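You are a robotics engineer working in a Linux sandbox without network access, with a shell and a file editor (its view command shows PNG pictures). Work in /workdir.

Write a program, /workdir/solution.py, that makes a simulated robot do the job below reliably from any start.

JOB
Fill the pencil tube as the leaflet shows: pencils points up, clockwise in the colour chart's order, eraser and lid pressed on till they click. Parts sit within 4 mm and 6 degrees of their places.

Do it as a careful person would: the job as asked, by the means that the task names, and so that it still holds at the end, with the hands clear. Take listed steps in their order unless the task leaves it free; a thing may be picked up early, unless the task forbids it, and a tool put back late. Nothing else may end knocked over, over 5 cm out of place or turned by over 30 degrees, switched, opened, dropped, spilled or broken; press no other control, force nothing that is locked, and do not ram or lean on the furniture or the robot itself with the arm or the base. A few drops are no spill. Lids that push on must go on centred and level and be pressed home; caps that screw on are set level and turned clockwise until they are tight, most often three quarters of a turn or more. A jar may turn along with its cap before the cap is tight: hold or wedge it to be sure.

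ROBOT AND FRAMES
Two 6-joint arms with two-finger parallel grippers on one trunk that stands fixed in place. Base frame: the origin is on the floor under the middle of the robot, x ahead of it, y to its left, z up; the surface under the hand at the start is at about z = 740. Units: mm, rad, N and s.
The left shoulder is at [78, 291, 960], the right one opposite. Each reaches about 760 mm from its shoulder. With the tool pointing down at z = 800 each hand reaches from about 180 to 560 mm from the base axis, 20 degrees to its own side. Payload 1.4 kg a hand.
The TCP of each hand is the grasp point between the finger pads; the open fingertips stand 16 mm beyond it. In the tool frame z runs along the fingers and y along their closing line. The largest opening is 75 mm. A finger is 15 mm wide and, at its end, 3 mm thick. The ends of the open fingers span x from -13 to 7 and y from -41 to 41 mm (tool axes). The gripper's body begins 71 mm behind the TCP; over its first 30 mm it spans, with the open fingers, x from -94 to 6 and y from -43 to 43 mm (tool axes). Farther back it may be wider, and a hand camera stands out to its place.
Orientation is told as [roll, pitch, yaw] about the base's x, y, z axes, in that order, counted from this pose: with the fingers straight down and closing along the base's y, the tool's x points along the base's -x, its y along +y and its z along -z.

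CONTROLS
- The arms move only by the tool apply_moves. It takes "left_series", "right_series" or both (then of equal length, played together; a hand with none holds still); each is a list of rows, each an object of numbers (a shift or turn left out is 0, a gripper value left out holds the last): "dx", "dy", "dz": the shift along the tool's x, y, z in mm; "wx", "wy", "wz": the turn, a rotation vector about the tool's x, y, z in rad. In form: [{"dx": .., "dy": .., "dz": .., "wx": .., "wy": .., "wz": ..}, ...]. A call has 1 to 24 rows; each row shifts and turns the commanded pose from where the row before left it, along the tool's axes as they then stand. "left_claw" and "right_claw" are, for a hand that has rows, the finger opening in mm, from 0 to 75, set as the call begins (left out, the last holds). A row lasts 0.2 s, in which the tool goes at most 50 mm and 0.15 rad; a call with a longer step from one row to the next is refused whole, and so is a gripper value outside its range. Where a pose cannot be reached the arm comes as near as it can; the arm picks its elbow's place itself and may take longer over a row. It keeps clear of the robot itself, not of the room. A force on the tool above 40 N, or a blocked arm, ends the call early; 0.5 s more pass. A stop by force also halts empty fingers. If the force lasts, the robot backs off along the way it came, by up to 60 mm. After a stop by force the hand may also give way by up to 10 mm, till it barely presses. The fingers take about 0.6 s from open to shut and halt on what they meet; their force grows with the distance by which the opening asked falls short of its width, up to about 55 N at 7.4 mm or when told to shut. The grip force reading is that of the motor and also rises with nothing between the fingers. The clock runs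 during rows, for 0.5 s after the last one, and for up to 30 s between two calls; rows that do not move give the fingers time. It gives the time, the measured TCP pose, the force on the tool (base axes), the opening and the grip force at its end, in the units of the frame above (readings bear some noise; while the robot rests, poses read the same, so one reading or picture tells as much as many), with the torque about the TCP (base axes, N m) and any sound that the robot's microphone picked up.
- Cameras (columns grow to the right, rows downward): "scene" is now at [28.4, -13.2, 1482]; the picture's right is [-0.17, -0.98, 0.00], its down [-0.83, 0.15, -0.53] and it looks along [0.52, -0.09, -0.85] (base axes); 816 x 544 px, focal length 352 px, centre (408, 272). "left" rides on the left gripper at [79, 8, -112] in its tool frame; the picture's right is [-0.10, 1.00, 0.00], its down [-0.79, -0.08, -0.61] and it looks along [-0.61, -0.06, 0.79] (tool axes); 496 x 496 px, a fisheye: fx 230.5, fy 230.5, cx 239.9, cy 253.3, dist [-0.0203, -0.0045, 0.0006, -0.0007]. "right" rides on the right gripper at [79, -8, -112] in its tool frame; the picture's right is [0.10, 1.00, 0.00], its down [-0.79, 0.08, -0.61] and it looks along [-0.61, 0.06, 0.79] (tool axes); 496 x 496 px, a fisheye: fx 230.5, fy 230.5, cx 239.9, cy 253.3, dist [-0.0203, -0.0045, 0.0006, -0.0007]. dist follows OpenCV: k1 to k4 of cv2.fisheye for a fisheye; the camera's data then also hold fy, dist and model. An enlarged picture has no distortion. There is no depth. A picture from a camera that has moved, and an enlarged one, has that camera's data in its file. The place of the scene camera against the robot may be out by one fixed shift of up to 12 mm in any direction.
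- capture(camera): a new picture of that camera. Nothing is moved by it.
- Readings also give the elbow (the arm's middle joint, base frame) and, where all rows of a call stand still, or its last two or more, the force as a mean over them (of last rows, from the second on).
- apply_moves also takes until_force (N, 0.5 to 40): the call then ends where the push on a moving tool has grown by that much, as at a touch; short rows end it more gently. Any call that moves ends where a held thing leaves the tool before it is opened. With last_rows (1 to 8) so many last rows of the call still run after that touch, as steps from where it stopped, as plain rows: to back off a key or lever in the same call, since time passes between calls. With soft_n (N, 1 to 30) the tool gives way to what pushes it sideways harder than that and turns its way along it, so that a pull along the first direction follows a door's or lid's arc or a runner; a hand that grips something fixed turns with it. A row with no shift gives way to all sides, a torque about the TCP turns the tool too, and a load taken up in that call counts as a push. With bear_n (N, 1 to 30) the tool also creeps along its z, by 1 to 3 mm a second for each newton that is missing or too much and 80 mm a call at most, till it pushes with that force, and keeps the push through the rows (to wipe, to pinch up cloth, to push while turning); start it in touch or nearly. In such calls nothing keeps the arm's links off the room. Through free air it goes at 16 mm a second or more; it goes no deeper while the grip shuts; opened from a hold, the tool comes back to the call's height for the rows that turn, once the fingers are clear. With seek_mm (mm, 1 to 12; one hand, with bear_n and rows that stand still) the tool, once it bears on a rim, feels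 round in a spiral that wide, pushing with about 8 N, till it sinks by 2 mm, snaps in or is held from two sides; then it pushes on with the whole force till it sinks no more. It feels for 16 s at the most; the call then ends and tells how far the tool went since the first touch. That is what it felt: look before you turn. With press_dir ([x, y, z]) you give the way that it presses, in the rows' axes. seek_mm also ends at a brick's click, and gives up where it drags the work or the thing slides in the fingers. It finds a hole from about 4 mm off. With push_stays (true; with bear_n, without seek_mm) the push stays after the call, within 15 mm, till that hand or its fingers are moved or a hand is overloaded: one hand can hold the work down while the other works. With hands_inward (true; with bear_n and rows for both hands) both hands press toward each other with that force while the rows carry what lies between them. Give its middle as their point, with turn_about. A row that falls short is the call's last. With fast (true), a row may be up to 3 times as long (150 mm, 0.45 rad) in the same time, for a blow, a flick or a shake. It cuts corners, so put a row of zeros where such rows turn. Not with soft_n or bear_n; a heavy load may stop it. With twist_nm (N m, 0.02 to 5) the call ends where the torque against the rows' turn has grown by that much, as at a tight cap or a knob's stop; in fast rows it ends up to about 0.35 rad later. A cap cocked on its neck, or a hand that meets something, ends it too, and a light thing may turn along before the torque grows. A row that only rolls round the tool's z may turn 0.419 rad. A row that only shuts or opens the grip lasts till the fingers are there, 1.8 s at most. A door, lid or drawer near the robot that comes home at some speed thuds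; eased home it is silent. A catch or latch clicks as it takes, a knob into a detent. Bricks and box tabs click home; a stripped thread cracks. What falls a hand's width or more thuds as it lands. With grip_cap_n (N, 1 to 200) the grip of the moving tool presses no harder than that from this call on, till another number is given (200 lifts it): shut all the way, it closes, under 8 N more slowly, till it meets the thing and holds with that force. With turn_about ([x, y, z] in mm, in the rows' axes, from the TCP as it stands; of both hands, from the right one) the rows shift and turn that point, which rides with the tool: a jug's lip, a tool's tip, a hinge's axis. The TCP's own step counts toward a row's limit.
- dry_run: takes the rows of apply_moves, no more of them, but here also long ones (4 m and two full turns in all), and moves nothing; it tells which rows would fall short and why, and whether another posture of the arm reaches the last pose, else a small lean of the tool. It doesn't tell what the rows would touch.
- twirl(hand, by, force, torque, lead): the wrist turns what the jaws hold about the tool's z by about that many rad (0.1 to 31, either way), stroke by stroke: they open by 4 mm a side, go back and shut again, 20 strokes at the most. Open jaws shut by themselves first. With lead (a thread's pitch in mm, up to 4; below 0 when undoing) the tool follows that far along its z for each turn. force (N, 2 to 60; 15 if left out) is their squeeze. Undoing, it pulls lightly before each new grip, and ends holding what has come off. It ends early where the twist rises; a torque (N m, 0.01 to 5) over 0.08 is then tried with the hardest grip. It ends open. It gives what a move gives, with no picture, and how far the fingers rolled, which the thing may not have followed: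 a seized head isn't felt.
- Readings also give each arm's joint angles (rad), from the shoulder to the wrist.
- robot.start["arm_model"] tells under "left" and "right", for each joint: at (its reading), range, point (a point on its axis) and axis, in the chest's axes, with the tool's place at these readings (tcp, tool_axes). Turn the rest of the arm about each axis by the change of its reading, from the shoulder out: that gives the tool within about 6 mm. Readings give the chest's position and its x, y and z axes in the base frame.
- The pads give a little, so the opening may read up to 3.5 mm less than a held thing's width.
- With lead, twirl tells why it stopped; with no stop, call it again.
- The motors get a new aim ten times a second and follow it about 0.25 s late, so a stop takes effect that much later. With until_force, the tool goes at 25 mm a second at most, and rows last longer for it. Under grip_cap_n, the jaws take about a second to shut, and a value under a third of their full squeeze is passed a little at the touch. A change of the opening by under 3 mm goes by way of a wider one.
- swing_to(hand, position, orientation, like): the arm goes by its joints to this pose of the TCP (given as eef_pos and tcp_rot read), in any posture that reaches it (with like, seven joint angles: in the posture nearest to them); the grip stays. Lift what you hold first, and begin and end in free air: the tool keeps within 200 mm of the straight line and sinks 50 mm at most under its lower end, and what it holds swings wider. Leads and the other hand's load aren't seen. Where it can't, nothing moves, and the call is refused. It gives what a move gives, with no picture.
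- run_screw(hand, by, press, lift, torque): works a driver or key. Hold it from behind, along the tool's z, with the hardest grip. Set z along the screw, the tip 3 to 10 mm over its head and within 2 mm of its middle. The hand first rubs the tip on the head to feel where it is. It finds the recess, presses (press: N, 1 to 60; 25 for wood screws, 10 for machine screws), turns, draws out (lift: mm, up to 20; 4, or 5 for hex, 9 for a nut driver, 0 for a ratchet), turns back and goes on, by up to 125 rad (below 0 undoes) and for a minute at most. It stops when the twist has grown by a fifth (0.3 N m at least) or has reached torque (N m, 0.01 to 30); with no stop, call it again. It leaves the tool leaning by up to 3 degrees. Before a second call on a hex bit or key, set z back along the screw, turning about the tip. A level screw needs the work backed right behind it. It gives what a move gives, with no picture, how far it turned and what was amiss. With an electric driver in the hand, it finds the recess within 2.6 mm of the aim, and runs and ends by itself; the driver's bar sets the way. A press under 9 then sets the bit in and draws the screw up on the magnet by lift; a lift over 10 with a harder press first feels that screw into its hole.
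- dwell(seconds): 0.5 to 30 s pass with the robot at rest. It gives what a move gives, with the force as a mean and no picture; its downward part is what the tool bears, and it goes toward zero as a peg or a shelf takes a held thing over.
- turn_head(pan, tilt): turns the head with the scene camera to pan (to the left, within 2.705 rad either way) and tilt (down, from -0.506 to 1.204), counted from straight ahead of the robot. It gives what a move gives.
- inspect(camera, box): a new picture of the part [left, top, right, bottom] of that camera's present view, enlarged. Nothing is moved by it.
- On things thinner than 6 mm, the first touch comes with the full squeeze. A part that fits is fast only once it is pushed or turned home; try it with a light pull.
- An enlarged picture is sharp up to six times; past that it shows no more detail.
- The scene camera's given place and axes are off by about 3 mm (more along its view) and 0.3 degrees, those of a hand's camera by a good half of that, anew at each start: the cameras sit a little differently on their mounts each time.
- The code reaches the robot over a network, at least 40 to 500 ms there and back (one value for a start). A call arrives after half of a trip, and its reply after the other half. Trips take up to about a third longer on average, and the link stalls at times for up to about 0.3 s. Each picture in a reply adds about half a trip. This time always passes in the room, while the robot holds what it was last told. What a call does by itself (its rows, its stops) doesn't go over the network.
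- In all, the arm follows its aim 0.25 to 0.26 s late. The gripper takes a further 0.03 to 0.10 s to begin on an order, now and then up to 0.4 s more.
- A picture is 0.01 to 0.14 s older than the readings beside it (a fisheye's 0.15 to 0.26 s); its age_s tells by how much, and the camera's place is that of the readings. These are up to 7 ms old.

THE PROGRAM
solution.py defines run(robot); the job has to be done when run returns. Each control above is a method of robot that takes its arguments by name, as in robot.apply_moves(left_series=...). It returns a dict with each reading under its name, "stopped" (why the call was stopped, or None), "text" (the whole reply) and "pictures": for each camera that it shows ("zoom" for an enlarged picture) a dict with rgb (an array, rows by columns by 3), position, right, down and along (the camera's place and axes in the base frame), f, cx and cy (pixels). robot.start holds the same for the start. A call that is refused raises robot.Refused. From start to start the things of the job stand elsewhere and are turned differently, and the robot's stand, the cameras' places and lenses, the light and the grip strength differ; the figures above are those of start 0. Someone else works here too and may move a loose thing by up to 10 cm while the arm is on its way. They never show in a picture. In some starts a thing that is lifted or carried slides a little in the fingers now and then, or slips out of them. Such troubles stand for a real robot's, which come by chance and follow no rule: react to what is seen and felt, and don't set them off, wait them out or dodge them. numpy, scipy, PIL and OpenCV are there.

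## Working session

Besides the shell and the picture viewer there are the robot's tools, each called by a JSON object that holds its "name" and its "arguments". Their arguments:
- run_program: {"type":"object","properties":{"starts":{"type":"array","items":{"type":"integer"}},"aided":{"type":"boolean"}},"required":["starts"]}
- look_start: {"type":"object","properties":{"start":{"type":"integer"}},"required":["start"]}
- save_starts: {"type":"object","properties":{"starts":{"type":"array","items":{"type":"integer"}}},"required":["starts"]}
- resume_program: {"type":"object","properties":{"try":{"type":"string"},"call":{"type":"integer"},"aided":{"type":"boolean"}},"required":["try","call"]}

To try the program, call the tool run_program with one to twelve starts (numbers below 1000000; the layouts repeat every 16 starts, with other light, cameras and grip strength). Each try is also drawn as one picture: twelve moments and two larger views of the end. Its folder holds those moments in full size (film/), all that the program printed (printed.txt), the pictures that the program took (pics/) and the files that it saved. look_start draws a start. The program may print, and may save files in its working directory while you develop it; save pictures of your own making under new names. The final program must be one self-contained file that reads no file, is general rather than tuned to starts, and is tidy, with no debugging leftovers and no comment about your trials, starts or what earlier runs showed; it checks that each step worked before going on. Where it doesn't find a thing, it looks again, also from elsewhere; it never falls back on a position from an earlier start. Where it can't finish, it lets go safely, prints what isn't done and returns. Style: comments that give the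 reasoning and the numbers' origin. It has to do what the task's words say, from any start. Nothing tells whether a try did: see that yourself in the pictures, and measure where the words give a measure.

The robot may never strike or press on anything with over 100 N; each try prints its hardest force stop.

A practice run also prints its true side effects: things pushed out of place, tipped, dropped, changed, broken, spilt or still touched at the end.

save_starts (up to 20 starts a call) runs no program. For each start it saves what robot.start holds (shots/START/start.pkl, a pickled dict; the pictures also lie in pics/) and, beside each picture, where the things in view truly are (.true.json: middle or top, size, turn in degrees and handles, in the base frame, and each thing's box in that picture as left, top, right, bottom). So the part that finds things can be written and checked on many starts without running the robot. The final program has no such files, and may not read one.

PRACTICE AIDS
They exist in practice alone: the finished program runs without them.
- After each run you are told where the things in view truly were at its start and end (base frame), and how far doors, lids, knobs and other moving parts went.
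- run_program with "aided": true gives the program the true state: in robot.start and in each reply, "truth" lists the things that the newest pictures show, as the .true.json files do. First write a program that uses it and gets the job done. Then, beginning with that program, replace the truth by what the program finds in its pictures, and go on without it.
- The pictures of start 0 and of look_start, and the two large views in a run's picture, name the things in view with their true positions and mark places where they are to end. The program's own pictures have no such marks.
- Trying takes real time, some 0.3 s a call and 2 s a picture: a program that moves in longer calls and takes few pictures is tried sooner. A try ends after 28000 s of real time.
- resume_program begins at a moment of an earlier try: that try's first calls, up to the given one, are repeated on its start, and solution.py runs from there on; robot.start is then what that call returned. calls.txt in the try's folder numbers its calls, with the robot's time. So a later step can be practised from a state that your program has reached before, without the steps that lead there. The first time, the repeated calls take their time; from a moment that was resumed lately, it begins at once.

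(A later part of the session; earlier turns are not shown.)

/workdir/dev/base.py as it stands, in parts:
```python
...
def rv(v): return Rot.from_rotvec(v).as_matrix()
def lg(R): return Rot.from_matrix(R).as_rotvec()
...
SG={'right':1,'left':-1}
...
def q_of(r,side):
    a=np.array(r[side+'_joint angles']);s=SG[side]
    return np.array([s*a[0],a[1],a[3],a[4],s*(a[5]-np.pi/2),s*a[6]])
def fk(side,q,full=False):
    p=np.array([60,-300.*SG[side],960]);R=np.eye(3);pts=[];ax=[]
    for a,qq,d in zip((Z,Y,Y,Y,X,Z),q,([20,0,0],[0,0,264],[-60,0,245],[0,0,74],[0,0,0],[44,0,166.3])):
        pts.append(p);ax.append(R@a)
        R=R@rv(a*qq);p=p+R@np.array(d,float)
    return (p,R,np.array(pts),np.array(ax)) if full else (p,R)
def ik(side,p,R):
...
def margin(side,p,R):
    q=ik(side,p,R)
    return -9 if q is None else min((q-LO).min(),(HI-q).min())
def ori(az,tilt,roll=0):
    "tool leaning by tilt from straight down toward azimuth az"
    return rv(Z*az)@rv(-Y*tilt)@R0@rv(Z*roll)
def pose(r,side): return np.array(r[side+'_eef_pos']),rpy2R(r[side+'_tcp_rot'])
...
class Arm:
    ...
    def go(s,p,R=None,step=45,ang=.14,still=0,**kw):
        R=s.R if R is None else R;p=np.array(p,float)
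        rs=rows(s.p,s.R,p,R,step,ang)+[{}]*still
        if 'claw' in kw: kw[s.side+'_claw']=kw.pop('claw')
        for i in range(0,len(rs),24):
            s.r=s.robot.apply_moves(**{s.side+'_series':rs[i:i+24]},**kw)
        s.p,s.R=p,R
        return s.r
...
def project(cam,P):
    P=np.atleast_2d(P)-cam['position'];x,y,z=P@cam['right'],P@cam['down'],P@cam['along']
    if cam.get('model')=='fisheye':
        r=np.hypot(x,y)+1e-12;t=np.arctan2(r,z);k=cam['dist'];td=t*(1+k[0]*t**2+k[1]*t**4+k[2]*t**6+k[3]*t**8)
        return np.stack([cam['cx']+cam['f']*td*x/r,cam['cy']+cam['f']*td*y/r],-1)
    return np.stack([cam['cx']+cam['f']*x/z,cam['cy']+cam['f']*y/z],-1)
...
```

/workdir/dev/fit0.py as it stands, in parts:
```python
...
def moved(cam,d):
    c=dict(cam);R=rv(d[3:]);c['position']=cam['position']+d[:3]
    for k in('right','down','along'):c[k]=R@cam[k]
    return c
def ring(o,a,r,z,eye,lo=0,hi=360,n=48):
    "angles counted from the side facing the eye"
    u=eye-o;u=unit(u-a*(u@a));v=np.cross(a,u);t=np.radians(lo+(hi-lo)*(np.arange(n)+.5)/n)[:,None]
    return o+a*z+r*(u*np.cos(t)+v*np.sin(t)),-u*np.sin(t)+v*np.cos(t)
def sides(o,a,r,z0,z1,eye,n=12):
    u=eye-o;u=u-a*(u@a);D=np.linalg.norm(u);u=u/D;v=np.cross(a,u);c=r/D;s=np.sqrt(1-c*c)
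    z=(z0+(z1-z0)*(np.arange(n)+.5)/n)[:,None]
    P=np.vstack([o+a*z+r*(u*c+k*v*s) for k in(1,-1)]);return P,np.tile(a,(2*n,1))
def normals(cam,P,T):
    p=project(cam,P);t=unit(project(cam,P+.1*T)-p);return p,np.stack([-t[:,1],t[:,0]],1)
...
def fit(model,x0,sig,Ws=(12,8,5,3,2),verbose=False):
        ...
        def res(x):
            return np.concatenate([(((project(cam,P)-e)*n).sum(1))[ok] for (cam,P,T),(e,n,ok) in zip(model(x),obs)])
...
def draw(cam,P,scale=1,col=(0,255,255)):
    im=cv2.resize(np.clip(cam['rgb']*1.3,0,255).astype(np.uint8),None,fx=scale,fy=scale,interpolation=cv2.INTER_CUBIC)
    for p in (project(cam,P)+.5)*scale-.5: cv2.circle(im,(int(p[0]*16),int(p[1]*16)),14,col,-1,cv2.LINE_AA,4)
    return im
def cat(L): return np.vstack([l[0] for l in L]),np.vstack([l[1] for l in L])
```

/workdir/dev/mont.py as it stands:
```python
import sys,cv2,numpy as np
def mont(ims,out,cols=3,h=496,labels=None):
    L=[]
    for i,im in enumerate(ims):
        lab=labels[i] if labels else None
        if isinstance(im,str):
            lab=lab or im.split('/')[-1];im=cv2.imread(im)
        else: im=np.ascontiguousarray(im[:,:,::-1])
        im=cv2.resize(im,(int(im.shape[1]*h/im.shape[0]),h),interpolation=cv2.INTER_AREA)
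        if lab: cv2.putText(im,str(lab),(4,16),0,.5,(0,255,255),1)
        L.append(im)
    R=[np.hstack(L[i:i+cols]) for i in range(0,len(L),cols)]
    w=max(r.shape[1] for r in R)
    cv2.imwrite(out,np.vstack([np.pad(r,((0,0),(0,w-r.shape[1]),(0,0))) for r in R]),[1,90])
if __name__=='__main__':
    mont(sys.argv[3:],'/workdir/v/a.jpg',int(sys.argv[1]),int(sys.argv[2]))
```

```bash
cd /workdir/dev && df -h /workdir | tail -1; cat > an1.py <<'E'
from fit0 import *
for run in ('005_start2','005_start18'):
    log,moves,st=pickle.load(open(f'../runs/{run}/log.pkl','rb'))
    for side in('right','left'):
        E=[];Dq=[]
        for s,p,R,r0,r in moves[:-25]:
            if s!=side: continue
            qc=ik(s,p,R);qr=ik(s,*pose(r,s));q0=ik(s,*pose(r0,s))
            E.append(qr-qc);Dq.append(qc-q0)
        E=np.array(E)*1000;Dq=np.array(Dq)
        print(run,side)
        for nm,m in(('up',Dq>.05),('dn',Dq<-.05)):
            print('  ',nm,' '.join(f'{E[m[:,j],j].mean():6.1f}±{E[m[:,j],j].std():4.1f}' for j in range(6)))
    if run=='005_start2':
      for s,p,R,r0,r in moves[-24:]:
        qc=ik(s,p,R);qr=ik(s,*pose(r,s));print(((qr-qc)*1000).round(1),((qr-q_of(r,s))*1000).round(1))
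E
python3 an1.py
```

```text
/dev/vda        252G  1.6G   80G   2% /
005_start2 right
   up   -3.7± 4.1  -13.4± 7.5   -9.1±11.7  -11.2± 8.5   -9.9± 9.1  -11.8± 6.1
   dn    2.6± 5.0   11.4±14.9    8.5±18.1   18.2±10.7   10.2± 3.9    9.7± 2.2
005_start2 left
   up   -4.7± 7.0  -17.8± 7.4  -10.2±14.8  -10.8± 7.2   -4.4± 5.4   -9.6± 8.5
   dn    7.6± 4.4   14.0±12.4   16.4±11.9   11.8±14.3   14.9± 3.4   13.0± 9.3
[ -6.2  -8.6  -9.7  13.7 -11.6   9.1] [ 0.8 -0.6  0.7 -0.3 -1.4  0.3]
[ 6.2 -8.2 -0.6  9.2 -8.7  6.3] [ 0.3 -0.1  0.8  0.2 -0.5  0.4]
[ 6.1 -9.   1.7  7.6 -8.7  3.8] [-0.9 -0.9  1.1 -1.4 -0.5 -0. ]
[-5.5 -8.1  0.1  8.2 -4.5  6.5] [ 0.6 -0.  -0.5 -0.8  2.7  0.6]
[-5.9 -8.9  2.2  6.  -6.8  5.1] [ 0.2  0.2  0.6 -1.   1.4 -0.7]
[-5.7 26.2 -1.  10.1 -7.2  5.2] [ 0.4 -0.7 -1.6  1.1 -0.  -0.7]
[-7.2 17.5 -0.9  8.7 -8.1  4.2] [-1.2 -1.5  2.5 -2.3 -0.8  0.3]
[ -6.4 -12.6   0.3   7.7  -8.9   2.9] [-0.3 -0.5  1.7 -1.3 -0.7 -0.9]
[ -4.3 -12.3 -18.2   8.9  -7.5   4.6] [-0.2 -0.2 -0.8 -0.2 -0.3  0.8]
[-5.5 -9.6 10.3 10.7 -8.6  3. ] [-1.5  0.4 -2.3  1.7 -1.4 -0.8]
[ -5.2 -12.   14.4   6.7  -6.7   4.8] [ 0.8 -1.9  2.8 -2.3  1.5  0.9]
[ -5.4 -10.1 -20.3   9.7  -8.6   3.5] [-1.4 -0.  -0.9  0.7 -0.4 -0.4]
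[ -6.2  -9.4 -19.7  -9.4  -9.4   3.7] [-0.1  0.6 -0.3 -0.4 -1.2  1.8]
[ -5.5 -10.8 -18.   25.   -6.6   4.3] [ 0.5 -0.7  1.4 -1.   1.6  0.5]
[ -4.9  -2.5 -19.5  34.3  -7.7   3.4] [-0.8  0.5 -0.1  0.3 -0.5 -0.4]
[ -5.   -4.2 -17.3 -16.2  -6.7   3.7] [-1.  -1.2  2.1 -0.2  0.5 -0.2]
[ -6.4  -4.1 -17.3 -13.3 -20.1   4. ] [-0.4 -1.   0.1 -1.3  1.1  0.1]
[ -4.9  -2.8 -17.7 -13.    9.3   4.4] [-0.8  0.3 -0.3  1.   0.5  0.5]
[ -4.8  -2.1 -19.   -9.8  10.4   4.3] [-0.7  0.9 -1.6  2.2  0.6  0.5]
[ -4.3  -2.7 -17.  -10.9 -11.6   3.2] [-0.2  0.4  0.5 -0.9  0.6 -0.6]
[ -4.5  -3.1 -16.7 -10.  -10.7 -14.4] [-0.4 -0.1  0.7 -0.  -0.5 -0.3]
[ -5.3  -2.3 -18.4  -8.  -11.5   7.6] [-1.2  0.8 -1.   2.   0.7 -0.3]
[ -4.3  -4.1 -15.1 -11.1 -10.3   8.8] [-0.3 -1.1  2.3 -1.1 -0.1  0.9]
[ -3.8  -3.1 -15.5 -10.9 -10.6  -6.9] [ 0.2 -0.   1.9 -0.9 -0.4  1.2]
005_start18 right
   up   -4.0± 3.1  -17.2± 7.0  -10.1±13.5  -14.8±11.8  -11.3± 6.3  -12.4± 4.2
   dn    3.6± 5.7    9.4±11.3   15.8±13.9   24.8± 8.8    8.8± 4.7    7.4± 2.9
005_start18 left
   up   -6.6± 5.2  -14.6± 7.3   -9.4±13.1  -11.8± 6.6   -7.3± 5.7  -11.7± 7.3
   dn    6.8± 4.0   10.6±12.3   15.5±11.9   10.5±12.4   12.9± 3.3   12.2± 9.2
```

```bash
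cd /workdir/dev && cat > an2.py <<'E'
from fit0 import *
from mont import mont
O=dict(holder=[459,-99,740],tube=[550,-284,746],insert=[378,-262,740],lid=[422,-488,740],eraser=[649,-183,740])
def world(e):
    L=[];a=Z
    o=np.array(O['holder'],float);L+=[ring(o,a,57.8,26.5,e,110,250,20),ring(o,a,57.8,0,e,-60,60,20),ring(o,a,30.7,30,e,n=24)]
    o=np.array(O['tube'],float);L+=[ring(o,a,26.9,88,e,100,260,12),ring(o,a,28.5,1,e,-70,70,12),sides(o,a,28.5,0,60,e,8)]
    o=np.array(O['insert'],float);L+=[ring(o,a,25,0.3,e,-70,70,12),sides(o,a,25,4,70,e,8)]
    o=np.array(O['lid'],float);L+=[ring(o,a,29.3,122,e,110,250,12),ring(o,a,29.3,.5,e,-70,70,12)]
    o=np.array(O['eraser'],float);L+=[ring(o,a,8.4,22,e,110,250,4),ring(o,a,8.4,0,e,-80,80,4),sides(o,a,8.4,1,21,e,3)]
    for i in range(10):
        o=np.array([520-87.5,7+24*i,761.4]);L+=[sides(o,X,3.7,10,150,e,5),ring(o,X,3.6,0,e,-60,60,2)]
    return cat(L)
def coarse(cam,P,T,W=14):
    g=cv2.GaussianBlur(cam['rgb'].astype(np.float32),(0,0),1.);gx,gy=cv2.Sobel(g,-1,1,0),cv2.Sobel(g,-1,0,1);best=(-1,)
    for a in np.radians(np.arange(-4,4.1,.33)):
      for b in np.radians(np.arange(-4,4.1,.33)):
       for c in np.radians([-2,0,2]):
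        w=a*cam['right']+b*cam['down']+c*cam['along'];d=np.r_[0,0,0,w]
        p,n=normals(moved(cam,d),P,T);u=np.clip(p[:,0]+.5,0,495).astype(int);v=np.clip(p[:,1]+.5,0,495).astype(int)
        s=np.minimum(np.linalg.norm(gx[v,u]*n[:,:1]+gy[v,u]*n[:,1:],axis=1),80).mean()
        if s>best[0]:best=(s,d)
    return best[1]
out={}
for run in ('005_start2','005_start18'):
    log,moves,st=pickle.load(open(f'../runs/{run}/log.pkl','rb'));ims=[];res=[]
    for tag,side,r,p,R in log:
        cam=r['pictures'][side];P,T=world(cam['position']);uv=project(cam,P)
        ok=np.hypot(*(uv-[240,253]).T)<235
        dark=cv2.erode(cam['rgb'].max(2),np.ones((1,1)))
        d0=coarse(cam,P[ok],T[ok]);c0=moved(cam,d0)
        def model(x):
            c=moved(c0,x);P,T=world(c['position']);return [(c,P[ok],T[ok])]
        x,q=fit(model,np.zeros(6),[6]*3+[.03]*3,(3,2,1.5,1.2))
        c=moved(c0,x);Rc=lambda c:np.array([c['right'],c['down'],c['along']]).T
        dR=Rc(c)@np.linalg.inv(Rc(cam));pr,Rr=pose(r,side)
        ptrue=c['position']+dR@(pr-cam['position'])
        res.append((tag,side,r,ptrue,dR@Rr,q))
        if run=='005_start2':print(tag,np.round(q,2),(ptrue-pr).round(1),np.degrees(lg(dR)).round(2),np.degrees(Rr.T@lg(dR)).round(2))
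        ims.append(draw(c,P[ok]))
    out[run]=[(t,s,{k:v for k,v in r.items() if k!='pictures'},p,R,q) for t,s,r,p,R,q in res]
pickle.dump(out,open('cal.pkl','wb'))
mont(ims[:48:8],'../v/a.jpg',3,496)
E
python3 an2.py
```

```text
Traceback (most recent call last):
  File "/workdir/dev/an2.py", line 36, in <module>
    dR=Rc(c)@np.linalg.inv(Rc(cam));pr,Rr=pose(r,side)
                                          ~~~~^^^^^^^^
  File "/workdir/dev/base.py", line 39, in pose
    def pose(r,side): return np.array(r[side+'_eef_pos']),rpy2R(r[side+'_tcp_rot'])
                                      ~^^^^^^^^^^^^^^^^^
KeyError: 'right_eef_pos'
```

```bash
cd /workdir/dev && python3 - <<'E'
s=open('an2.py').read()
s=s.replace("pr,Rr=pose(r,side)","r=[m[4] for m in moves if m[0]==side and m[1] is p][0];pr,Rr=pose(r,side)")
open('an2.py','w').write(s)
E
time python3 an2.py
```

```text
right0 [ 0.16  0.92 59.  ] [ 5.1 -3.8 -4.1] [-0.64  3.45 -0.41] [ 1.89  2.72 -1.24]
right1 [  0.29   0.78 141.  ] [ 1.2 -1.  -5.2] [0.35 2.5  0.52] [ 1.7   1.84 -0.6 ]
right2 [  0.37   0.77 128.  ] [ 3.   5.  -3.2] [0.91 2.41 0.23] [0.34 2.47 0.69]
right3 [  0.36   0.76 265.  ] [ 3.6 -5.2 -8.9] [-2.03  1.78  0.07] [ 2.22  0.58 -1.42]
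right4 [  0.37   0.73 128.  ] [ 0.6  1.8 -6.5] [ 0.06  2.25 -0.11] [0.82 2.09 0.17]
right5 [  0.44   0.69 264.  ] [ 4.6  4.4 -5.6] [1.88 2.27 0.29] [-1.68  1.69  1.75]
right6 [  0.36   0.69 244.  ] [ 3.2  1.4 -6.5] [1.68 2.13 0.15] [-1.74  1.72  1.18]
right7 [ 0.24  0.88 77.  ] [ 1.4 -3.8 -3.2] [-0.28  2.69  0.34] [ 2.08  1.29 -1.2 ]
right8 [ 0.33  0.72 71.  ] [ -1.5  -4.7 -11.6] [-2.88  2.25  0.39] [-0.25  3.11 -1.94]
right9 [  0.29   0.82 114.  ] [-0.7 -1.1 -4. ] [0.53 2.03 0.12] [ 0.67  1.95 -0.42]
right10 [  0.38   0.72 192.  ] [ 2.  -6.9 -9.4] [-1.7   1.91 -0.66] [-0.29  2.46  0.89]
right11 [  0.45   0.68 154.  ] [ 6.5 -0.7 -6.4] [-1.73  3.42  0.61] [-1.31  3.5  -1.03]
right12 [ 0.32  0.88 58.  ] [ 1.3 -0.2 -6.4] [ 0.92  3.22 -0.37] [-0.15  3.35  0.33]
right13 [  0.28   0.76 204.  ] [ 0.2 -1.4 -5.1] [0.62 2.1  0.03] [ 0.3   2.17 -0.07]
right14 [  0.35   0.67 220.  ] [ 3.6 -4.9 -2.8] [-1.23  3.11 -0.21] [-1.57  2.96  0.1 ]
right15 [  0.38   0.75 156.  ] [ 2.9 -3.6 -7.4] [-3.59  2.29 -0.26] [-2.15  3.68  0.25]
right16 [  0.32   0.74 269.  ] [-0.7 -0.7 -3.7] [-0.19  2.29  0.04] [0.23 2.22 0.53]
right17 [  0.36   0.75 244.  ] [ 1.9 -3.6 -6.9] [-1.75  1.99 -0.19] [ 2.4   1.09 -0.3 ]
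right18 [  0.44   0.74 117.  ] [  1.9  -2.5 -15.5] [-4.24  0.02 -0.33] [ 2.12  3.27 -1.69]
right19 [  0.44   0.67 215.  ] [  3.9  -2.1 -12.2] [-1.51  2.18  0.21] [-0.74  2.48 -0.63]
right20 [ 0.16  0.92 26.  ] [ 0.5  6.5 -3.8] [-1.29  2.54  0.66] [ 0.52  2.67 -1.08]
right21 [  0.37   0.75 200.  ] [ 3.4 -3.6 -7.2] [-2.36  2.03 -0.25] [ 0.69  3.05 -0.05]
right22 [  0.26   0.72 177.  ] [ 1.6  0.5 -8.6] [-0.05  2.37  0.51] [ 0.27  2.31 -0.7 ]
right23 [ 0.22  0.71 72.  ] [ 0.9 -3.5 -8.7] [-2.66  2.31  0.15] [ 0.13  3.05 -1.76]
left0 [  0.37   0.71 235.  ] [0.4 1.6 3.7] [-0.26 -0.82 -2.35] [ 1.48 -1.02  1.75]
left1 [  0.28   0.84 275.  ] [-1.8  1.3  3.6] [-0.87 -0.73 -1.97] [ 1.48 -0.26  1.71]
left2 [  0.23   0.88 181.  ] [-1.9  0.   4.5] [-0.64 -0.53 -1.77] [ 0.03 -1.15  1.58]
left3 [ 0.3   0.79 19.  ] [-5.   3.7 -4.9] [0.14 2.25 3.71] [-4.04 -0.89 -1.32]
left4 [  0.28   0.81 262.  ] [-1.1  0.9  2. ] [-1.01 -0.73 -1.83] [ 1.22 -0.81  1.66]
left5 [  0.3    0.79 258.  ] [-3.5 -0.2  2.2] [-0.   -0.9  -1.92] [ 0.97 -0.02  1.89]
left6 [  0.28   0.83 256.  ] [-3.6  0.   5.1] [-1.21  0.15 -2.39] [1.49 1.26 1.84]
left7 [  0.29   0.84 264.  ] [-3.7  0.4  4.1] [-0.76 -0.11 -1.91] [1.32 0.66 1.43]
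left8 [  0.35   0.79 249.  ] [-2.3 -1.3  3.4] [ 0.17 -0.56 -2.39] [ 1.04 -1.46  1.68]
left9 [  0.35   0.77 275.  ] [0.8 1.2 2.3] [-0.69 -1.02 -2.32] [ 0.8  -1.36  2.1 ]
left10 [  0.22   0.88 158.  ] [-3.2  1.7  2.5] [-0.22 -0.01 -1.77] [ 1.32 -0.2   1.19]
left11 [  0.3    0.84 137.  ] [-1.5  1.4  2. ] [-0.65 -2.17 -0.95] [ 0.36 -0.64  2.35]
left12 [  0.31   0.86 281.  ] [-0.1 -2.3  2.7] [-1.26 -0.84 -2.27] [-0.06 -1.66  2.17]
left13 [  0.24   0.88 217.  ] [-1.9  0.5  3.6] [-0.62 -0.83 -2.05] [ 0.73 -1.05  1.91]
left14 [  0.33   0.78 169.  ] [-0.3 -2.5  4.4] [-0.02 -0.58 -2.77] [ 1.68 -0.02  2.28]
left15 [  0.24   0.87 278.  ] [-2.8  2.   3.9] [-0.42 -0.98 -1.83] [ 1.31 -0.25  1.64]
left16 [  0.27   0.84 270.  ] [-1.1  0.6  2.4] [-0.97 -0.72 -1.97] [ 0.87 -1.38  1.64]
left17 [  0.24   0.88 122.  ] [-3.1 -1.2  1.2] [-0.22  0.11 -1.99] [ 1.35 -0.98  1.12]
left18 [  0.31   0.78 281.  ] [-1.2  1.6  3. ] [-0.92 -0.93 -2.05] [ 1.47 -0.53  1.86]
left19 [  0.3    0.79 172.  ] [-2.7 -2.1  2.8] [-0.65 -0.36 -2.61] [1.72 0.35 2.07]
left20 [  0.27   0.79 185.  ] [-4.5  1.2  4.6] [ 0.15 -2.   -1.55] [-0.45 -1.31  2.12]
left21 [  0.32   0.83 234.  ] [-0.3  3.3  3.3] [-0.61 -1.85 -1.72] [ 0.8  -1.01  2.25]
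left22 [  0.28   0.81 264.  ] [-4.6 -0.   2.9] [ 0.4  -0.98 -1.78] [1.02 0.16 1.79]
left23 [  0.33   0.86 254.  ] [-2.4 -1.3  1.8] [-1.28 -1.18 -2.14] [ 0.21 -1.58  2.26]
h01 [  0.36   0.75 234.  ] [ 0.5 -1.3 -8.6] [-0.33  2.31  0.17] [-0.39  2.3   0.14]
h03 [  0.34   0.74 233.  ] [ 0.6 -3.5 -8.6] [-0.24  2.19 -0.14] [-0.21  2.16  0.37]
h11 [  0.34   0.74 228.  ] [ 0.4 -3.8 -9.7] [-0.23  2.31 -0.18] [-0.22  2.28  0.44]
h13 [  0.36   0.74 230.  ] [ 0.4 -3.6 -8.6] [-0.28  2.15 -0.24] [-0.11  2.14  0.43]
h21 [  0.39   0.77 229.  ] [ 0.7 -4.  -9. ] [-0.2   2.24 -0.19] [-0.22  2.2   0.46]
h23 [  0.37   0.75 233.  ] [ 1.2 -3.5 -8.2] [-0.33  2.25 -0.21] [-0.11  2.25  0.4 ]
h31 [  0.4    0.69 236.  ] [ 0.5 -3.3 -8.1] [-0.39  2.25 -0.14] [-0.11  2.27  0.3 ]
h33 [  0.38   0.73 231.  ] [ 1.3 -3.5 -8.3] [-0.35  2.27 -0.12] [-0.15  2.27  0.32]
h41 [  0.38   0.72 232.  ] [ 1.5 -4.1 -8.1] [-0.44  2.32 -0.23] [-0.03  2.35  0.31]
h43 [  0.37   0.74 229.  ] [ 1.3 -3.  -7.9] [-0.31  2.37 -0.09] [-0.23  2.35  0.36]
h51 [  0.35   0.76 230.  ] [ 1.2 -3.1 -8. ] [-0.35  2.33 -0.08] [-0.19  2.33  0.32]
h53 [  0.37   0.73 233.  ] [ 1.5 -3.4 -8.1] [-0.38  2.29 -0.02] [-0.23  2.3   0.24]
real	4m53.033s
user	4m50.969s
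sys	0m0.738s
```

```bash
cd /workdir/dev && cat > an3.py <<'E'
from fit0 import *
cal=pickle.load(open('cal.pkl','rb'))
def grav(side,q):
    p,R,pts,ax=fk(side,q,True)
    # rough masses: upper arm, forearm, wrist, hand
    C=[(1.4,(pts[1]+pts[2])/2,1),(1.0,(pts[2]+pts[3])/2,2),(.47,pts[4],3),(.37,pts[4],4),(.8,p-R@[40,0,100],5)]
    return np.array([sum(m*np.cross(c-pts[j],-Z*9.81e-3)@ax[j] for m,c,k in C if k>=j) for j in range(6)])
CAM=np.array([79,0,-112.])
for run in cal:
  log,moves,st=pickle.load(open(f'../runs/{run}/log.pkl','rb'))
  for side in('right','left'):
    D=[]
    for t,s,r,p,R,qq in cal[run]:
        if s!=side or qq[2]<110: continue
        r0=[m[3] for m in moves if m[4]['time']==r['time']][0]
        q=ik(s,*pose(r,s));D.append((t,q,grav(s,q),np.sign(q-ik(s,*pose(r0,s))),p+R@CAM,R))
    D=[d for d in D if d[0][0]!='h' or d[0][1]=='0']
    for name,use in(('off',[0,1]),('off+flex',[0,1,2]),('off+flex+bl',[0,1,2,3]),('all+base',[0,1,2,3,4])):
        def res(x,raw=False):
            x=x.reshape(5,6)*np.isin(range(5),use)[:,None];o=[]
            for t,q,g,sg,pc,R in D:
                p1,R1=fk(side,q+x[0]+x[2]*g-x[3]*sg);Rb=rv(x[4,3:]);b=np.array([60,-300*SG[side],960])
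                p1=Rb@(p1-b)+b+x[4,:3]*100;R1=Rb@R1
                o.append(np.r_[(p1+R1@(CAM+x[1,:3]*100)-pc)/.6,np.degrees(lg(R1@rv(x[1,3:])@R.T))/.12])
            return np.array(o) if raw else np.r_[np.ravel(o),x.ravel()/np.repeat([.05,.02,.02,.01,.03],6)]
        x=least_squares(res,np.zeros(30),loss='soft_l1').x;e=res(x,True)
        print(run,side,name,len(D),'rms',(np.median(abs(e),0)*1.48*([.6]*3+[.12]*3)).round(2))
        if name in('off+flex+bl','all+base'): print((x.reshape(5,6)*1000).round(1)[use])
E
time python3 an3.py
```

```text
005_start2 right off 20 rms [1.47 1.79 4.04 0.46 0.28 0.29]
005_start2 right off+flex 20 rms [1.41 1.79 2.51 0.49 0.34 0.28]
005_start2 right off+flex+bl 20 rms [0.99 1.24 2.37 0.56 0.35 0.18]
[[  -4.3   18.4 -183.9   50.     5.2    0.8]
 [ -14.2    4.    48.4   -9.     3.2   -4.8]
 [   0.     0.9   25.5   -7.2  -15.1  -10.6]
 [   3.4    3.4   -1.1   -3.9    0.5    1.4]]
005_start2 right all+base 20 rms [0.75 1.32 2.13 0.19 0.19 0.17]
[[ -0.4  19.5 -69.   21.1  -1.2  -4.7]
 [  3.   -6.   55.4  -5.6   2.8   6.6]
 [ -0.    1.2  15.1  -5.4  18.9  -5.3]
 [  2.5   3.2   0.8   0.    0.1   1.3]
 [ 73.6   1.4  86.7  -2.8 -26.5  -0.2]]
005_start2 left off 23 rms [0.87 1.02 1.66 0.25 0.16 0.32]
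005_start2 left off+flex 23 rms [0.91 0.99 1.02 0.13 0.09 0.27]
005_start2 left off+flex+bl 23 rms [1.45 0.74 1.3  0.14 0.11 0.19]
[[  1.6 -31.6  -7.3 -20.9  18.8  33.5]
 [  4.1   2.1  -5.1  -2.7  -1.9   1.9]
 [  0.    1.4   4.5   2.6  35.1  -2.7]
 [  1.8   1.    1.5   1.3   1.3   2.1]]
005_start2 left all+base 23 rms [0.3  0.62 0.75 0.1  0.13 0.1 ]
[[ -0.4  -0.3 -48.7 -16.1  14.3  33. ]
 [  3.5   1.6   0.7  -2.   -1.3   2.4]
 [ -0.    0.8   7.3   0.8  30.8  -2.2]
 [  2.9   1.    1.6   1.2   1.2   1.7]
 [-44.9  36.2   7.   -6.6  -2.3  -0.2]]
005_start18 right off 20 rms [2.4  1.98 2.55 0.79 0.2  0.27]
005_start18 right off+flex 20 rms [2.16 2.27 1.08 0.63 0.3  0.27]
005_start18 right off+flex+bl 20 rms [1.65 1.82 1.46 0.72 0.27 0.17]
[[  -2.6   19.7 -133.7   49.8    5.7    9.6]
 [ -11.5    4.8   10.4   -3.3   -0.8   -4.3]
 [  -0.    -0.1   18.8  -13.8  -22.9   -6.2]
 [   4.     1.3   -0.1   -2.6    1.4    0.4]]
005_start18 right all+base 20 rms [0.88 1.27 1.72 0.27 0.19 0.13]
[[ -2.9  29.6  -6.7  30.    0.4   5.3]
 [  1.5   0.5  -4.8  -1.6  -0.5   0.2]
 [ -0.    0.4   1.4   4.6   0.7  -4.1]
 [  3.5   1.   -0.2  -1.3   2.2   0.2]
 [ 63.   15.4   0.7   0.7 -29.7  -1. ]]
005_start18 left off 23 rms [1.53 1.36 1.23 0.26 0.2  0.22]
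005_start18 left off+flex 23 rms [1.48 1.2  0.86 0.13 0.14 0.18]
005_start18 left off+flex+bl 23 rms [2.02 0.42 0.89 0.14 0.14 0.16]
[[ -1.5 -30.   10.3 -23.4  17.   34.2]
 [-15.8   2.4   8.6  -0.1  -4.9   1.6]
 [ -0.    1.2   1.5   5.2  32.5   4.1]
 [  3.    0.7   0.6   0.5   1.    2.3]]
005_start18 left all+base 23 rms [0.8  0.67 0.55 0.12 0.19 0.16]
[[ -3.    3.5 -30.3 -16.   14.7  32.1]
 [-19.1   2.2   8.    0.8  -4.5   1.6]
 [  0.    0.5   3.8   3.6  27.4   3. ]
 [  3.4   0.5   0.7   0.5   0.8   1.8]
 [-35.9  40.5  -5.2  -4.7  -5.3  -1.1]]
real	1m20.504s
user	1m17.002s
sys	0m0.285s
```

```bash
cd /workdir && cat > solution.py <<'E'
import sys,os,time
sys.path.insert(0,'/workdir/dev')
from base import *
from PIL import Image
def run(robot):
    start=int(os.getcwd().split('start')[-1])
    A=Arm(robot,'right');B=Arm(robot,'left');log=[]
    if start!=2:
        a=A if start==18 else B
        o=B if start==18 else A
        s=SG[a.side]
        o.go([260,460*s,1020],ori(.5*s,0))
        a.go([520,-150*s,990],ori(.6*s,.87),still=4)
        q=ik(a.side,a.p,a.R)
        for d,n in((.003,22),(-.003,30),(.006,14),(-.012,8),(.0015,40)):
            for i in range(n):
                q=q+d;r=a.go(*fk(a.side,q));log.append((d,q,r))
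                if i%5==4: r=robot.dwell(seconds=.5);log.append((0,q,r))
        pickle.dump((a.side,log),open('log.pkl','wb'));return
    def snap(tag,cam,P=None,half=42):
        r=robot.capture(camera=cam);c=r['pictures'][cam];log.append((tag,cam,r,A.r,B.r))
        u,v=project(c,np.array(P,float))[0]
        r=robot.inspect(camera=cam,box=[int(u-half),int(v-half),int(u+half),int(v+half)])
        z=r['pictures']['zoom'];log.append((tag+'z',cam,r,A.r,B.r))
        Image.fromarray(z['rgb']).save(tag+'.png')
    def look(tag,P,tilt,off,daz=0,half=42):
        P=np.array(P,float);az=np.arctan2(P[1]+300,P[0]-60)+daz;R=ori(az,tilt)
        p=P-R@np.array(off);print(tag,p,margin('right',p,R))
        A.go([A.p[0],A.p[1],1000]);A.go([p[0],p[1],1000],R);A.go(p,R,still=3)
        snap(tag,'right',P,half)
    look('insert',[378,-262,835],1.25,[55,0,10],0)
    snap('insertb','right',[378,-262,775],60)
    look('tube',[550,-284,820],1.3,[45,0,15],-.5,60)
    look('lid',[422,-488,850],1.3,[55,0,15],0,65)
    A.go([400,-100,1000]);A.go([480,-100,1000],ori(1.2,1.2),still=3,claw=0)
    B.go([300,150,1050],ori(-.9,.5),still=3)
    snap('fingers','left',A.p-A.R[:,2]*20,42)
    snap('fingers2','scene',A.p-A.R[:,2]*30,45)
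    A.go([350,-50,1000],ori(1.57,1.57,1.4),still=3)
    snap('fingers3','scene',A.p-A.R[:,2]*20,45)
    snap('fingers4','scene',A.p-A.R[:,2]*100,130)
    B.go([260,460,1020],ori(.5,0))
    A.go([350,-50,1000],ori(1.57,1.57,.0),still=3,claw=20)
    snap('fingers5','scene',A.p-A.R[:,2]*100,130)
    A.go([350,-250,1000],ori(.5,.5))
    snap('trayA','scene',[580,60,760],45)
    snap('trayB','scene',[460,180,760],45)
    pickle.dump(log,open('log.pkl','wb'))
E
```

```text
(no output)
```

{"name": "run_program", "arguments": {"starts": [2,18,5], "aided": true}}

```text
start 2: the program crashed; ended at 6 s after 7 calls; force stops 0; side effects: none; picture: runs/006_start2/film.png
truly, at the start (base frame, mm): round stone holder middle [459.0, -99.0, 755.0], turned 98.0 degrees; short card tube middle [550.0, -284.0, 790.0], turned 104.0 degrees; ten-hole insert middle [378.0, -262.0, 796.0], turned 13.0 degrees; red drawing pencil middle [520.0, 151.0, 761.0], turned -90.0 degrees; orange drawing pencil middle [520.0, 55.0, 761.0], turned -90.0 degrees; yellow drawing pencil middle [520.0, 223.0, 761.0], turned -90.0 degrees; green drawing pencil middle [520.0, 103.0, 761.0], turned -90.0 degrees; teal drawing pencil middle [520.0, 7.0, 761.0], turned -90.0 degrees; blue drawing pencil middle [520.0, 175.0, 761.0], turned -90.0 degrees; purple drawing pencil middle [520.0, 79.0, 761.0], turned -90.0 degrees; pink drawing pencil middle [520.0, 199.0, 761.0], turned -90.0 degrees; brown drawing pencil middle [520.0, 31.0, 761.0], turned -90.0 degrees; black drawing pencil middle [520.0, 127.0, 761.0], turned -90.0 degrees; round cap eraser middle [649.0, -183.0, 752.0], turned 30.0 degrees; tall clear lid middle [422.0, -488.0, 801.0], turned -89.0 degrees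; pencil tray middle [520.0, 115.0, 750.0], turned -90.0 degrees
truly, at the end (base frame, mm): round stone holder middle [459.0, -99.0, 755.0], turned 98.0 degrees; short card tube middle [550.0, -284.0, 790.0], turned 104.0 degrees; ten-hole insert middle [378.0, -262.0, 796.0], turned 13.0 degrees; red drawing pencil middle [520.0, 151.0, 761.0], turned -90.0 degrees; orange drawing pencil middle [520.0, 55.0, 761.0], turned -90.0 degrees; yellow drawing pencil middle [520.0, 223.0, 761.0], turned -90.0 degrees; green drawing pencil middle [520.0, 103.0, 761.0], turned -90.0 degrees; teal drawing pencil middle [520.0, 7.0, 761.0], turned -90.0 degrees; blue drawing pencil middle [520.0, 175.0, 761.0], turned -90.0 degrees; purple drawing pencil middle [520.0, 79.0, 761.0], turned -90.0 degrees; pink drawing pencil middle [520.0, 199.0, 761.0], turned -90.0 degrees; brown drawing pencil middle [520.0, 31.0, 761.0], turned -90.0 degrees; black drawing pencil middle [520.0, 127.0, 761.0], turned -90.0 degrees; round cap eraser middle [649.0, -183.0, 752.0], turned 30.0 degrees; tall clear lid middle [422.0, -488.0, 801.0], turned -89.0 degrees; tube tray middle [515.0, -290.0, 747.0], turned -90.0 degrees
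insert [ 385.797 -261.068  890.347] 0.0811410126985983
Traceback (most recent call last):
  File "solution.py", line 32, in run
    snap('insertb','right',[378,-262,775],60)
    ~~~~^^^^^^^^^^^^^^^^^^^^^^^^^^^^^^^^^^^^^
  File "solution.py", line 23, in snap
    r=robot.inspect(camera=cam,box=[int(u-half),int(v-half),int(u+half),int(v+half)])
Refused: -8 is not a number from 0 to 496

start 18: the program ran to its end; ended at 135 s after 137 calls; force stops 0; side effects: none; picture: runs/006_start18/film.png
truly, at the start (base frame, mm): round stone holder middle [459.0, -99.0, 755.0], turned 98.0 degrees; short card tube middle [550.0, -284.0, 790.0], turned 104.0 degrees; ten-hole insert middle [378.0, -262.0, 796.0], turned 13.0 degrees; red drawing pencil middle [520.0, 151.0, 761.0], turned -90.0 degrees; orange drawing pencil middle [520.0, 55.0, 761.0], turned -90.0 degrees; yellow drawing pencil middle [520.0, 223.0, 761.0], turned -90.0 degrees; green drawing pencil middle [520.0, 103.0, 761.0], turned -90.0 degrees; teal drawing pencil middle [520.0, 7.0, 761.0], turned -90.0 degrees; blue drawing pencil middle [520.0, 175.0, 761.0], turned -90.0 degrees; purple drawing pencil middle [520.0, 79.0, 761.0], turned -90.0 degrees; pink drawing pencil middle [520.0, 199.0, 761.0], turned -90.0 degrees; brown drawing pencil middle [520.0, 31.0, 761.0], turned -90.0 degrees; black drawing pencil middle [520.0, 127.0, 761.0], turned -90.0 degrees; round cap eraser middle [649.0, -183.0, 752.0], turned 30.0 degrees; tall clear lid middle [422.0, -488.0, 801.0], turned -89.0 degrees; pencil tray middle [520.0, 115.0, 750.0], turned -90.0 degrees
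truly, at the end (base frame, mm): round stone holder middle [459.0, -99.0, 755.0], turned 98.0 degrees; short card tube middle [550.0, -284.0, 790.0], turned 104.0 degrees; ten-hole insert middle [378.0, -262.0, 796.0], turned 13.0 degrees; red drawing pencil middle [520.0, 151.0, 761.0], turned -90.0 degrees; orange drawing pencil middle [520.0, 55.0, 761.0], turned -90.0 degrees; yellow drawing pencil middle [520.0, 223.0, 761.0], turned -90.0 degrees; green drawing pencil middle [520.0, 103.0, 761.0], turned -90.0 degrees; teal drawing pencil middle [520.0, 7.0, 761.0], turned -90.0 degrees; blue drawing pencil middle [520.0, 175.0, 761.0], turned -90.0 degrees; purple drawing pencil middle [520.0, 79.0, 761.0], turned -90.0 degrees; pink drawing pencil middle [520.0, 199.0, 761.0], turned -90.0 degrees; brown drawing pencil middle [520.0, 31.0, 761.0], turned -90.0 degrees; black drawing pencil middle [520.0, 127.0, 761.0], turned -90.0 degrees; round cap eraser middle [649.0, -183.0, 752.0], turned 30.0 degrees; tall clear lid middle [422.0, -488.0, 801.0], turned -89.0 degrees; tube tray middle [515.0, -290.0, 747.0], turned -90.0 degrees

start 5: the program ran to its end; ended at 129 s after 137 calls; force stops 0; side effects: none; picture: runs/006_start5/film.png
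truly, at the start (base frame, mm): round stone holder middle [375.0, -151.0, 755.0], turned 81.0 degrees; short card tube middle [606.0, -151.0, 784.0], turned -153.0 degrees; ten-hole insert middle [350.0, -323.0, 796.0], turned -129.0 degrees; red drawing pencil middle [520.0, 101.0, 761.0], turned -90.0 degrees; orange drawing pencil middle [520.0, 5.0, 761.0], turned -90.0 degrees; yellow drawing pencil middle [520.0, 173.0, 761.0], turned -90.0 degrees; green drawing pencil middle [520.0, 53.0, 761.0], turned -90.0 degrees; teal drawing pencil middle [520.0, -43.0, 761.0], turned -90.0 degrees; blue drawing pencil middle [520.0, 125.0, 761.0], turned -90.0 degrees; purple drawing pencil middle [520.0, 29.0, 761.0], turned -90.0 degrees; pink drawing pencil middle [520.0, 149.0, 761.0], turned -90.0 degrees; brown drawing pencil middle [520.0, -19.0, 761.0], turned -90.0 degrees; black drawing pencil middle [520.0, 77.0, 761.0], turned -90.0 degrees; round cap eraser middle [570.0, -552.0, 752.0], turned 126.0 degrees; tall clear lid middle [652.0, -503.0, 801.0], turned -59.0 degrees; pencil tray middle [520.0, 65.0, 750.0], turned -90.0 degrees
truly, at the end (base frame, mm): round stone holder middle [375.0, -151.0, 755.0], turned 81.0 degrees; short card tube middle [606.0, -151.0, 784.0], turned -153.0 degrees; ten-hole insert middle [350.0, -323.0, 796.0], turned -129.0 degrees; red drawing pencil middle [520.0, 101.0, 761.0], turned -90.0 degrees; orange drawing pencil middle [520.0, 5.0, 761.0], turned -90.0 degrees; yellow drawing pencil middle [520.0, 173.0, 761.0], turned -90.0 degrees; green drawing pencil middle [520.0, 53.0, 761.0], turned -90.0 degrees; teal drawing pencil middle [520.0, -43.0, 761.0], turned -90.0 degrees; blue drawing pencil middle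 [520.0, 125.0, 761.0], turned -90.0 degrees; purple drawing pencil middle [520.0, 29.0, 761.0], turned -90.0 degrees; pink drawing pencil middle [520.0, 149.0, 761.0], turned -90.0 degrees; brown drawing pencil middle [520.0, -19.0, 761.0], turned -90.0 degrees; black drawing pencil middle [520.0, 77.0, 761.0], turned -90.0 degrees; round cap eraser middle [570.0, -552.0, 752.0], turned 126.0 degrees; tall clear lid middle [652.0, -503.0, 801.0], turned -59.0 degrees; pencil tray middle [520.0, 65.0, 750.0], turned -90.0 degrees
```

```bash
cd /workdir/dev && cat > plot.py <<'E'
import cv2,numpy as np
COL=[(200,0,0),(0,0,220),(0,150,0),(0,140,220),(160,0,160),(120,120,0),(0,0,0)]
def panel(series,w=800,h=200,title='',ylim=None,marks=None):
    im=np.full((h,w,3),255,np.uint8);allv=np.concatenate([np.ravel(s) for s in series]);lo,hi=ylim or (np.nanmin(allv),np.nanmax(allv));hi+=1e-6
    n=max(len(s) for s in series);f=lambda i,v:(int(35+i*(w-40)/max(n-1,1)),int(h-5-(v-lo)/(hi-lo)*(h-10)))
    st=10**np.floor(np.log10((hi-lo)/2));st*=2 if (hi-lo)/st>10 else 1
    for v in np.arange(np.ceil(lo/st)*st,hi,st): cv2.line(im,f(0,v),f(n-1,v),(220,220,220));cv2.putText(im,f'{v:g}',(0,f(0,v)[1]+4),0,.35,(0,0,0))
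    for s,c in zip(series,COL):
        for i in range(len(s)):
            cv2.circle(im,f(i,s[i]),2,c,-1)
            if i: cv2.line(im,f(i-1,s[i-1]),f(i,s[i]),c)
    cv2.putText(im,title,(45,14),0,.45,(0,0,0));return im
E
cat > an4.py <<'E'
from base import *
from plot import *
cols=[]
for run in('006_start18','006_start5'):
    side,log=pickle.load(open(f'../runs/{run}/log.pkl','rb'))
    qc=np.array([l[1] for l in log]);qr=np.array([ik(side,*pose(l[2],side)) for l in log]);q0=qc[0]
    cols.append(np.vstack([panel([(qc[:,j]-q0[j])*1e3,(qr[:,j]-q0[j])*1e3,(qc[:,j]-qr[:,j])*1e3],900,190,f'{run} j{j+1}') for j in range(6)]))
cv2.imwrite('../v/a.png',np.hstack(cols))
E
python3 an4.py; cd ..; sed -i 's/u,v=project(c,np.array(P,float))\[0\]/u,v=np.clip(project(c,np.array(P,float))[0],half,np.array(c["rgb"].shape[1::-1])-half)/' solution.py
```

```text
(no output)
```

View /workdir/v/a.png

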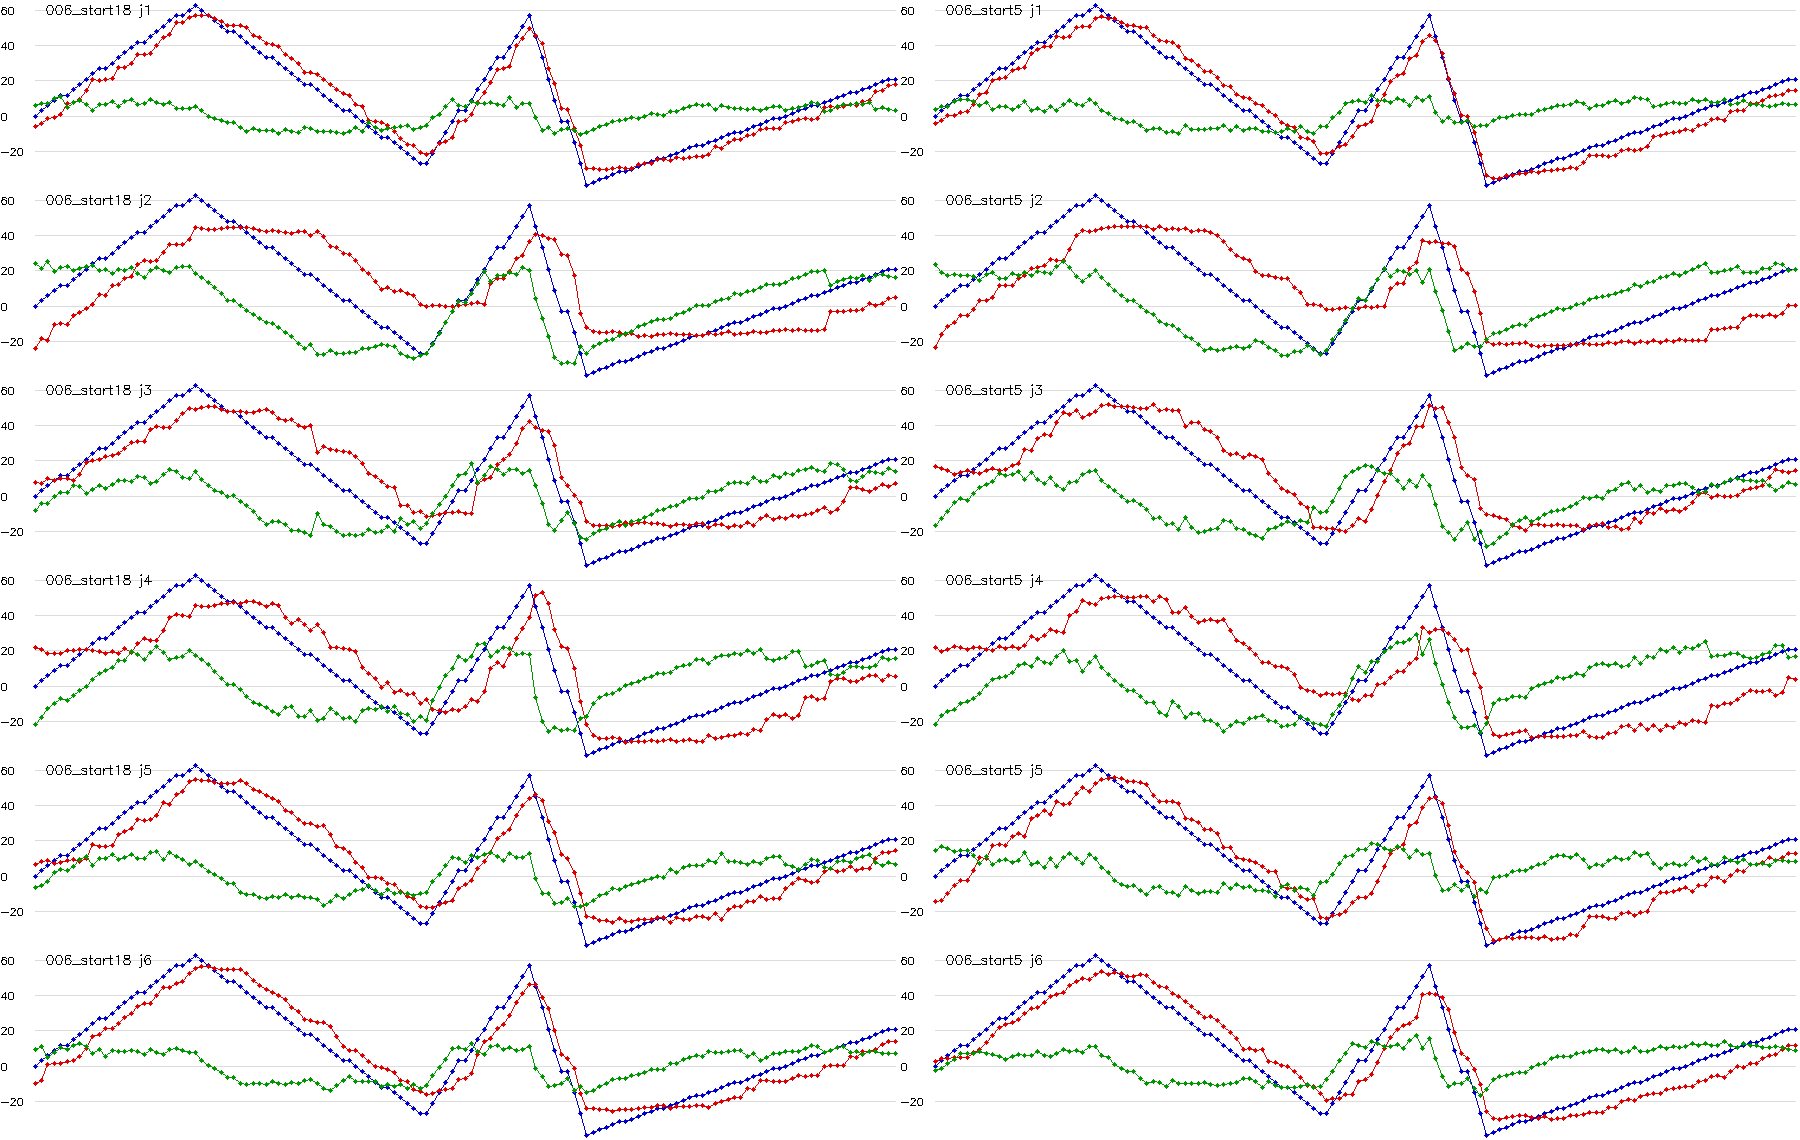

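{"name": "run_program", "arguments": {"starts": [2], "aided": true}}

```text
start 2: the program ran to its end; ended at 40 s after 38 calls; force stops 0; side effects: none; picture: runs/007_start2/film.png
truly, at the start (base frame, mm): round stone holder middle [459.0, -99.0, 755.0], turned 98.0 degrees; short card tube middle [550.0, -284.0, 790.0], turned 104.0 degrees; ten-hole insert middle [378.0, -262.0, 796.0], turned 13.0 degrees; red drawing pencil middle [520.0, 151.0, 761.0], turned -90.0 degrees; orange drawing pencil middle [520.0, 55.0, 761.0], turned -90.0 degrees; yellow drawing pencil middle [520.0, 223.0, 761.0], turned -90.0 degrees; green drawing pencil middle [520.0, 103.0, 761.0], turned -90.0 degrees; teal drawing pencil middle [520.0, 7.0, 761.0], turned -90.0 degrees; blue drawing pencil middle [520.0, 175.0, 761.0], turned -90.0 degrees; purple drawing pencil middle [520.0, 79.0, 761.0], turned -90.0 degrees; pink drawing pencil middle [520.0, 199.0, 761.0], turned -90.0 degrees; brown drawing pencil middle [520.0, 31.0, 761.0], turned -90.0 degrees; black drawing pencil middle [520.0, 127.0, 761.0], turned -90.0 degrees; round cap eraser middle [649.0, -183.0, 752.0], turned 30.0 degrees; tall clear lid middle [422.0, -488.0, 801.0], turned -89.0 degrees; pencil tray middle [520.0, 115.0, 750.0], turned -90.0 degrees
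truly, at the end (base frame, mm): round stone holder middle [459.0, -99.0, 755.0], turned 98.0 degrees; short card tube middle [550.0, -284.0, 790.0], turned 104.0 degrees; ten-hole insert middle [378.0, -262.0, 796.0], turned 13.0 degrees; red drawing pencil middle [520.0, 151.0, 761.0], turned -90.0 degrees; orange drawing pencil middle [520.0, 55.0, 761.0], turned -90.0 degrees; yellow drawing pencil middle [520.0, 223.0, 761.0], turned -90.0 degrees; green drawing pencil middle [520.0, 103.0, 761.0], turned -90.0 degrees; teal drawing pencil middle [520.0, 7.0, 761.0], turned -90.0 degrees; blue drawing pencil middle [520.0, 175.0, 761.0], turned -90.0 degrees; purple drawing pencil middle [520.0, 79.0, 761.0], turned -90.0 degrees; pink drawing pencil middle [520.0, 199.0, 761.0], turned -90.0 degrees; brown drawing pencil middle [520.0, 31.0, 761.0], turned -90.0 degrees; black drawing pencil middle [520.0, 127.0, 761.0], turned -90.0 degrees; round cap eraser middle [649.0, -183.0, 752.0], turned 30.0 degrees; tall clear lid middle [422.0, -488.0, 801.0], turned -89.0 degrees; tube tray middle [515.0, -290.0, 747.0], turned -90.0 degrees
insert [ 385.797 -261.068  890.347] 0.0811410126985983
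tube [ 547.843 -282.912  867.373] 0.67186083160377
lid [ 422.23  -488.119  907.008] 0.36967929869851934
```

```bash
cd /workdir/runs/007_start2; python3 ../../dev/mont.py 4 440 insert.png insertb.png tube.png lid.png ; cp ../../v/a.jpg ../../v/b.jpg; python3 ../../dev/mont.py 3 420 fingers3.png fingers4.png fingers5.png trayA.png trayB.png fingers.png
```

```text
(no output)
```

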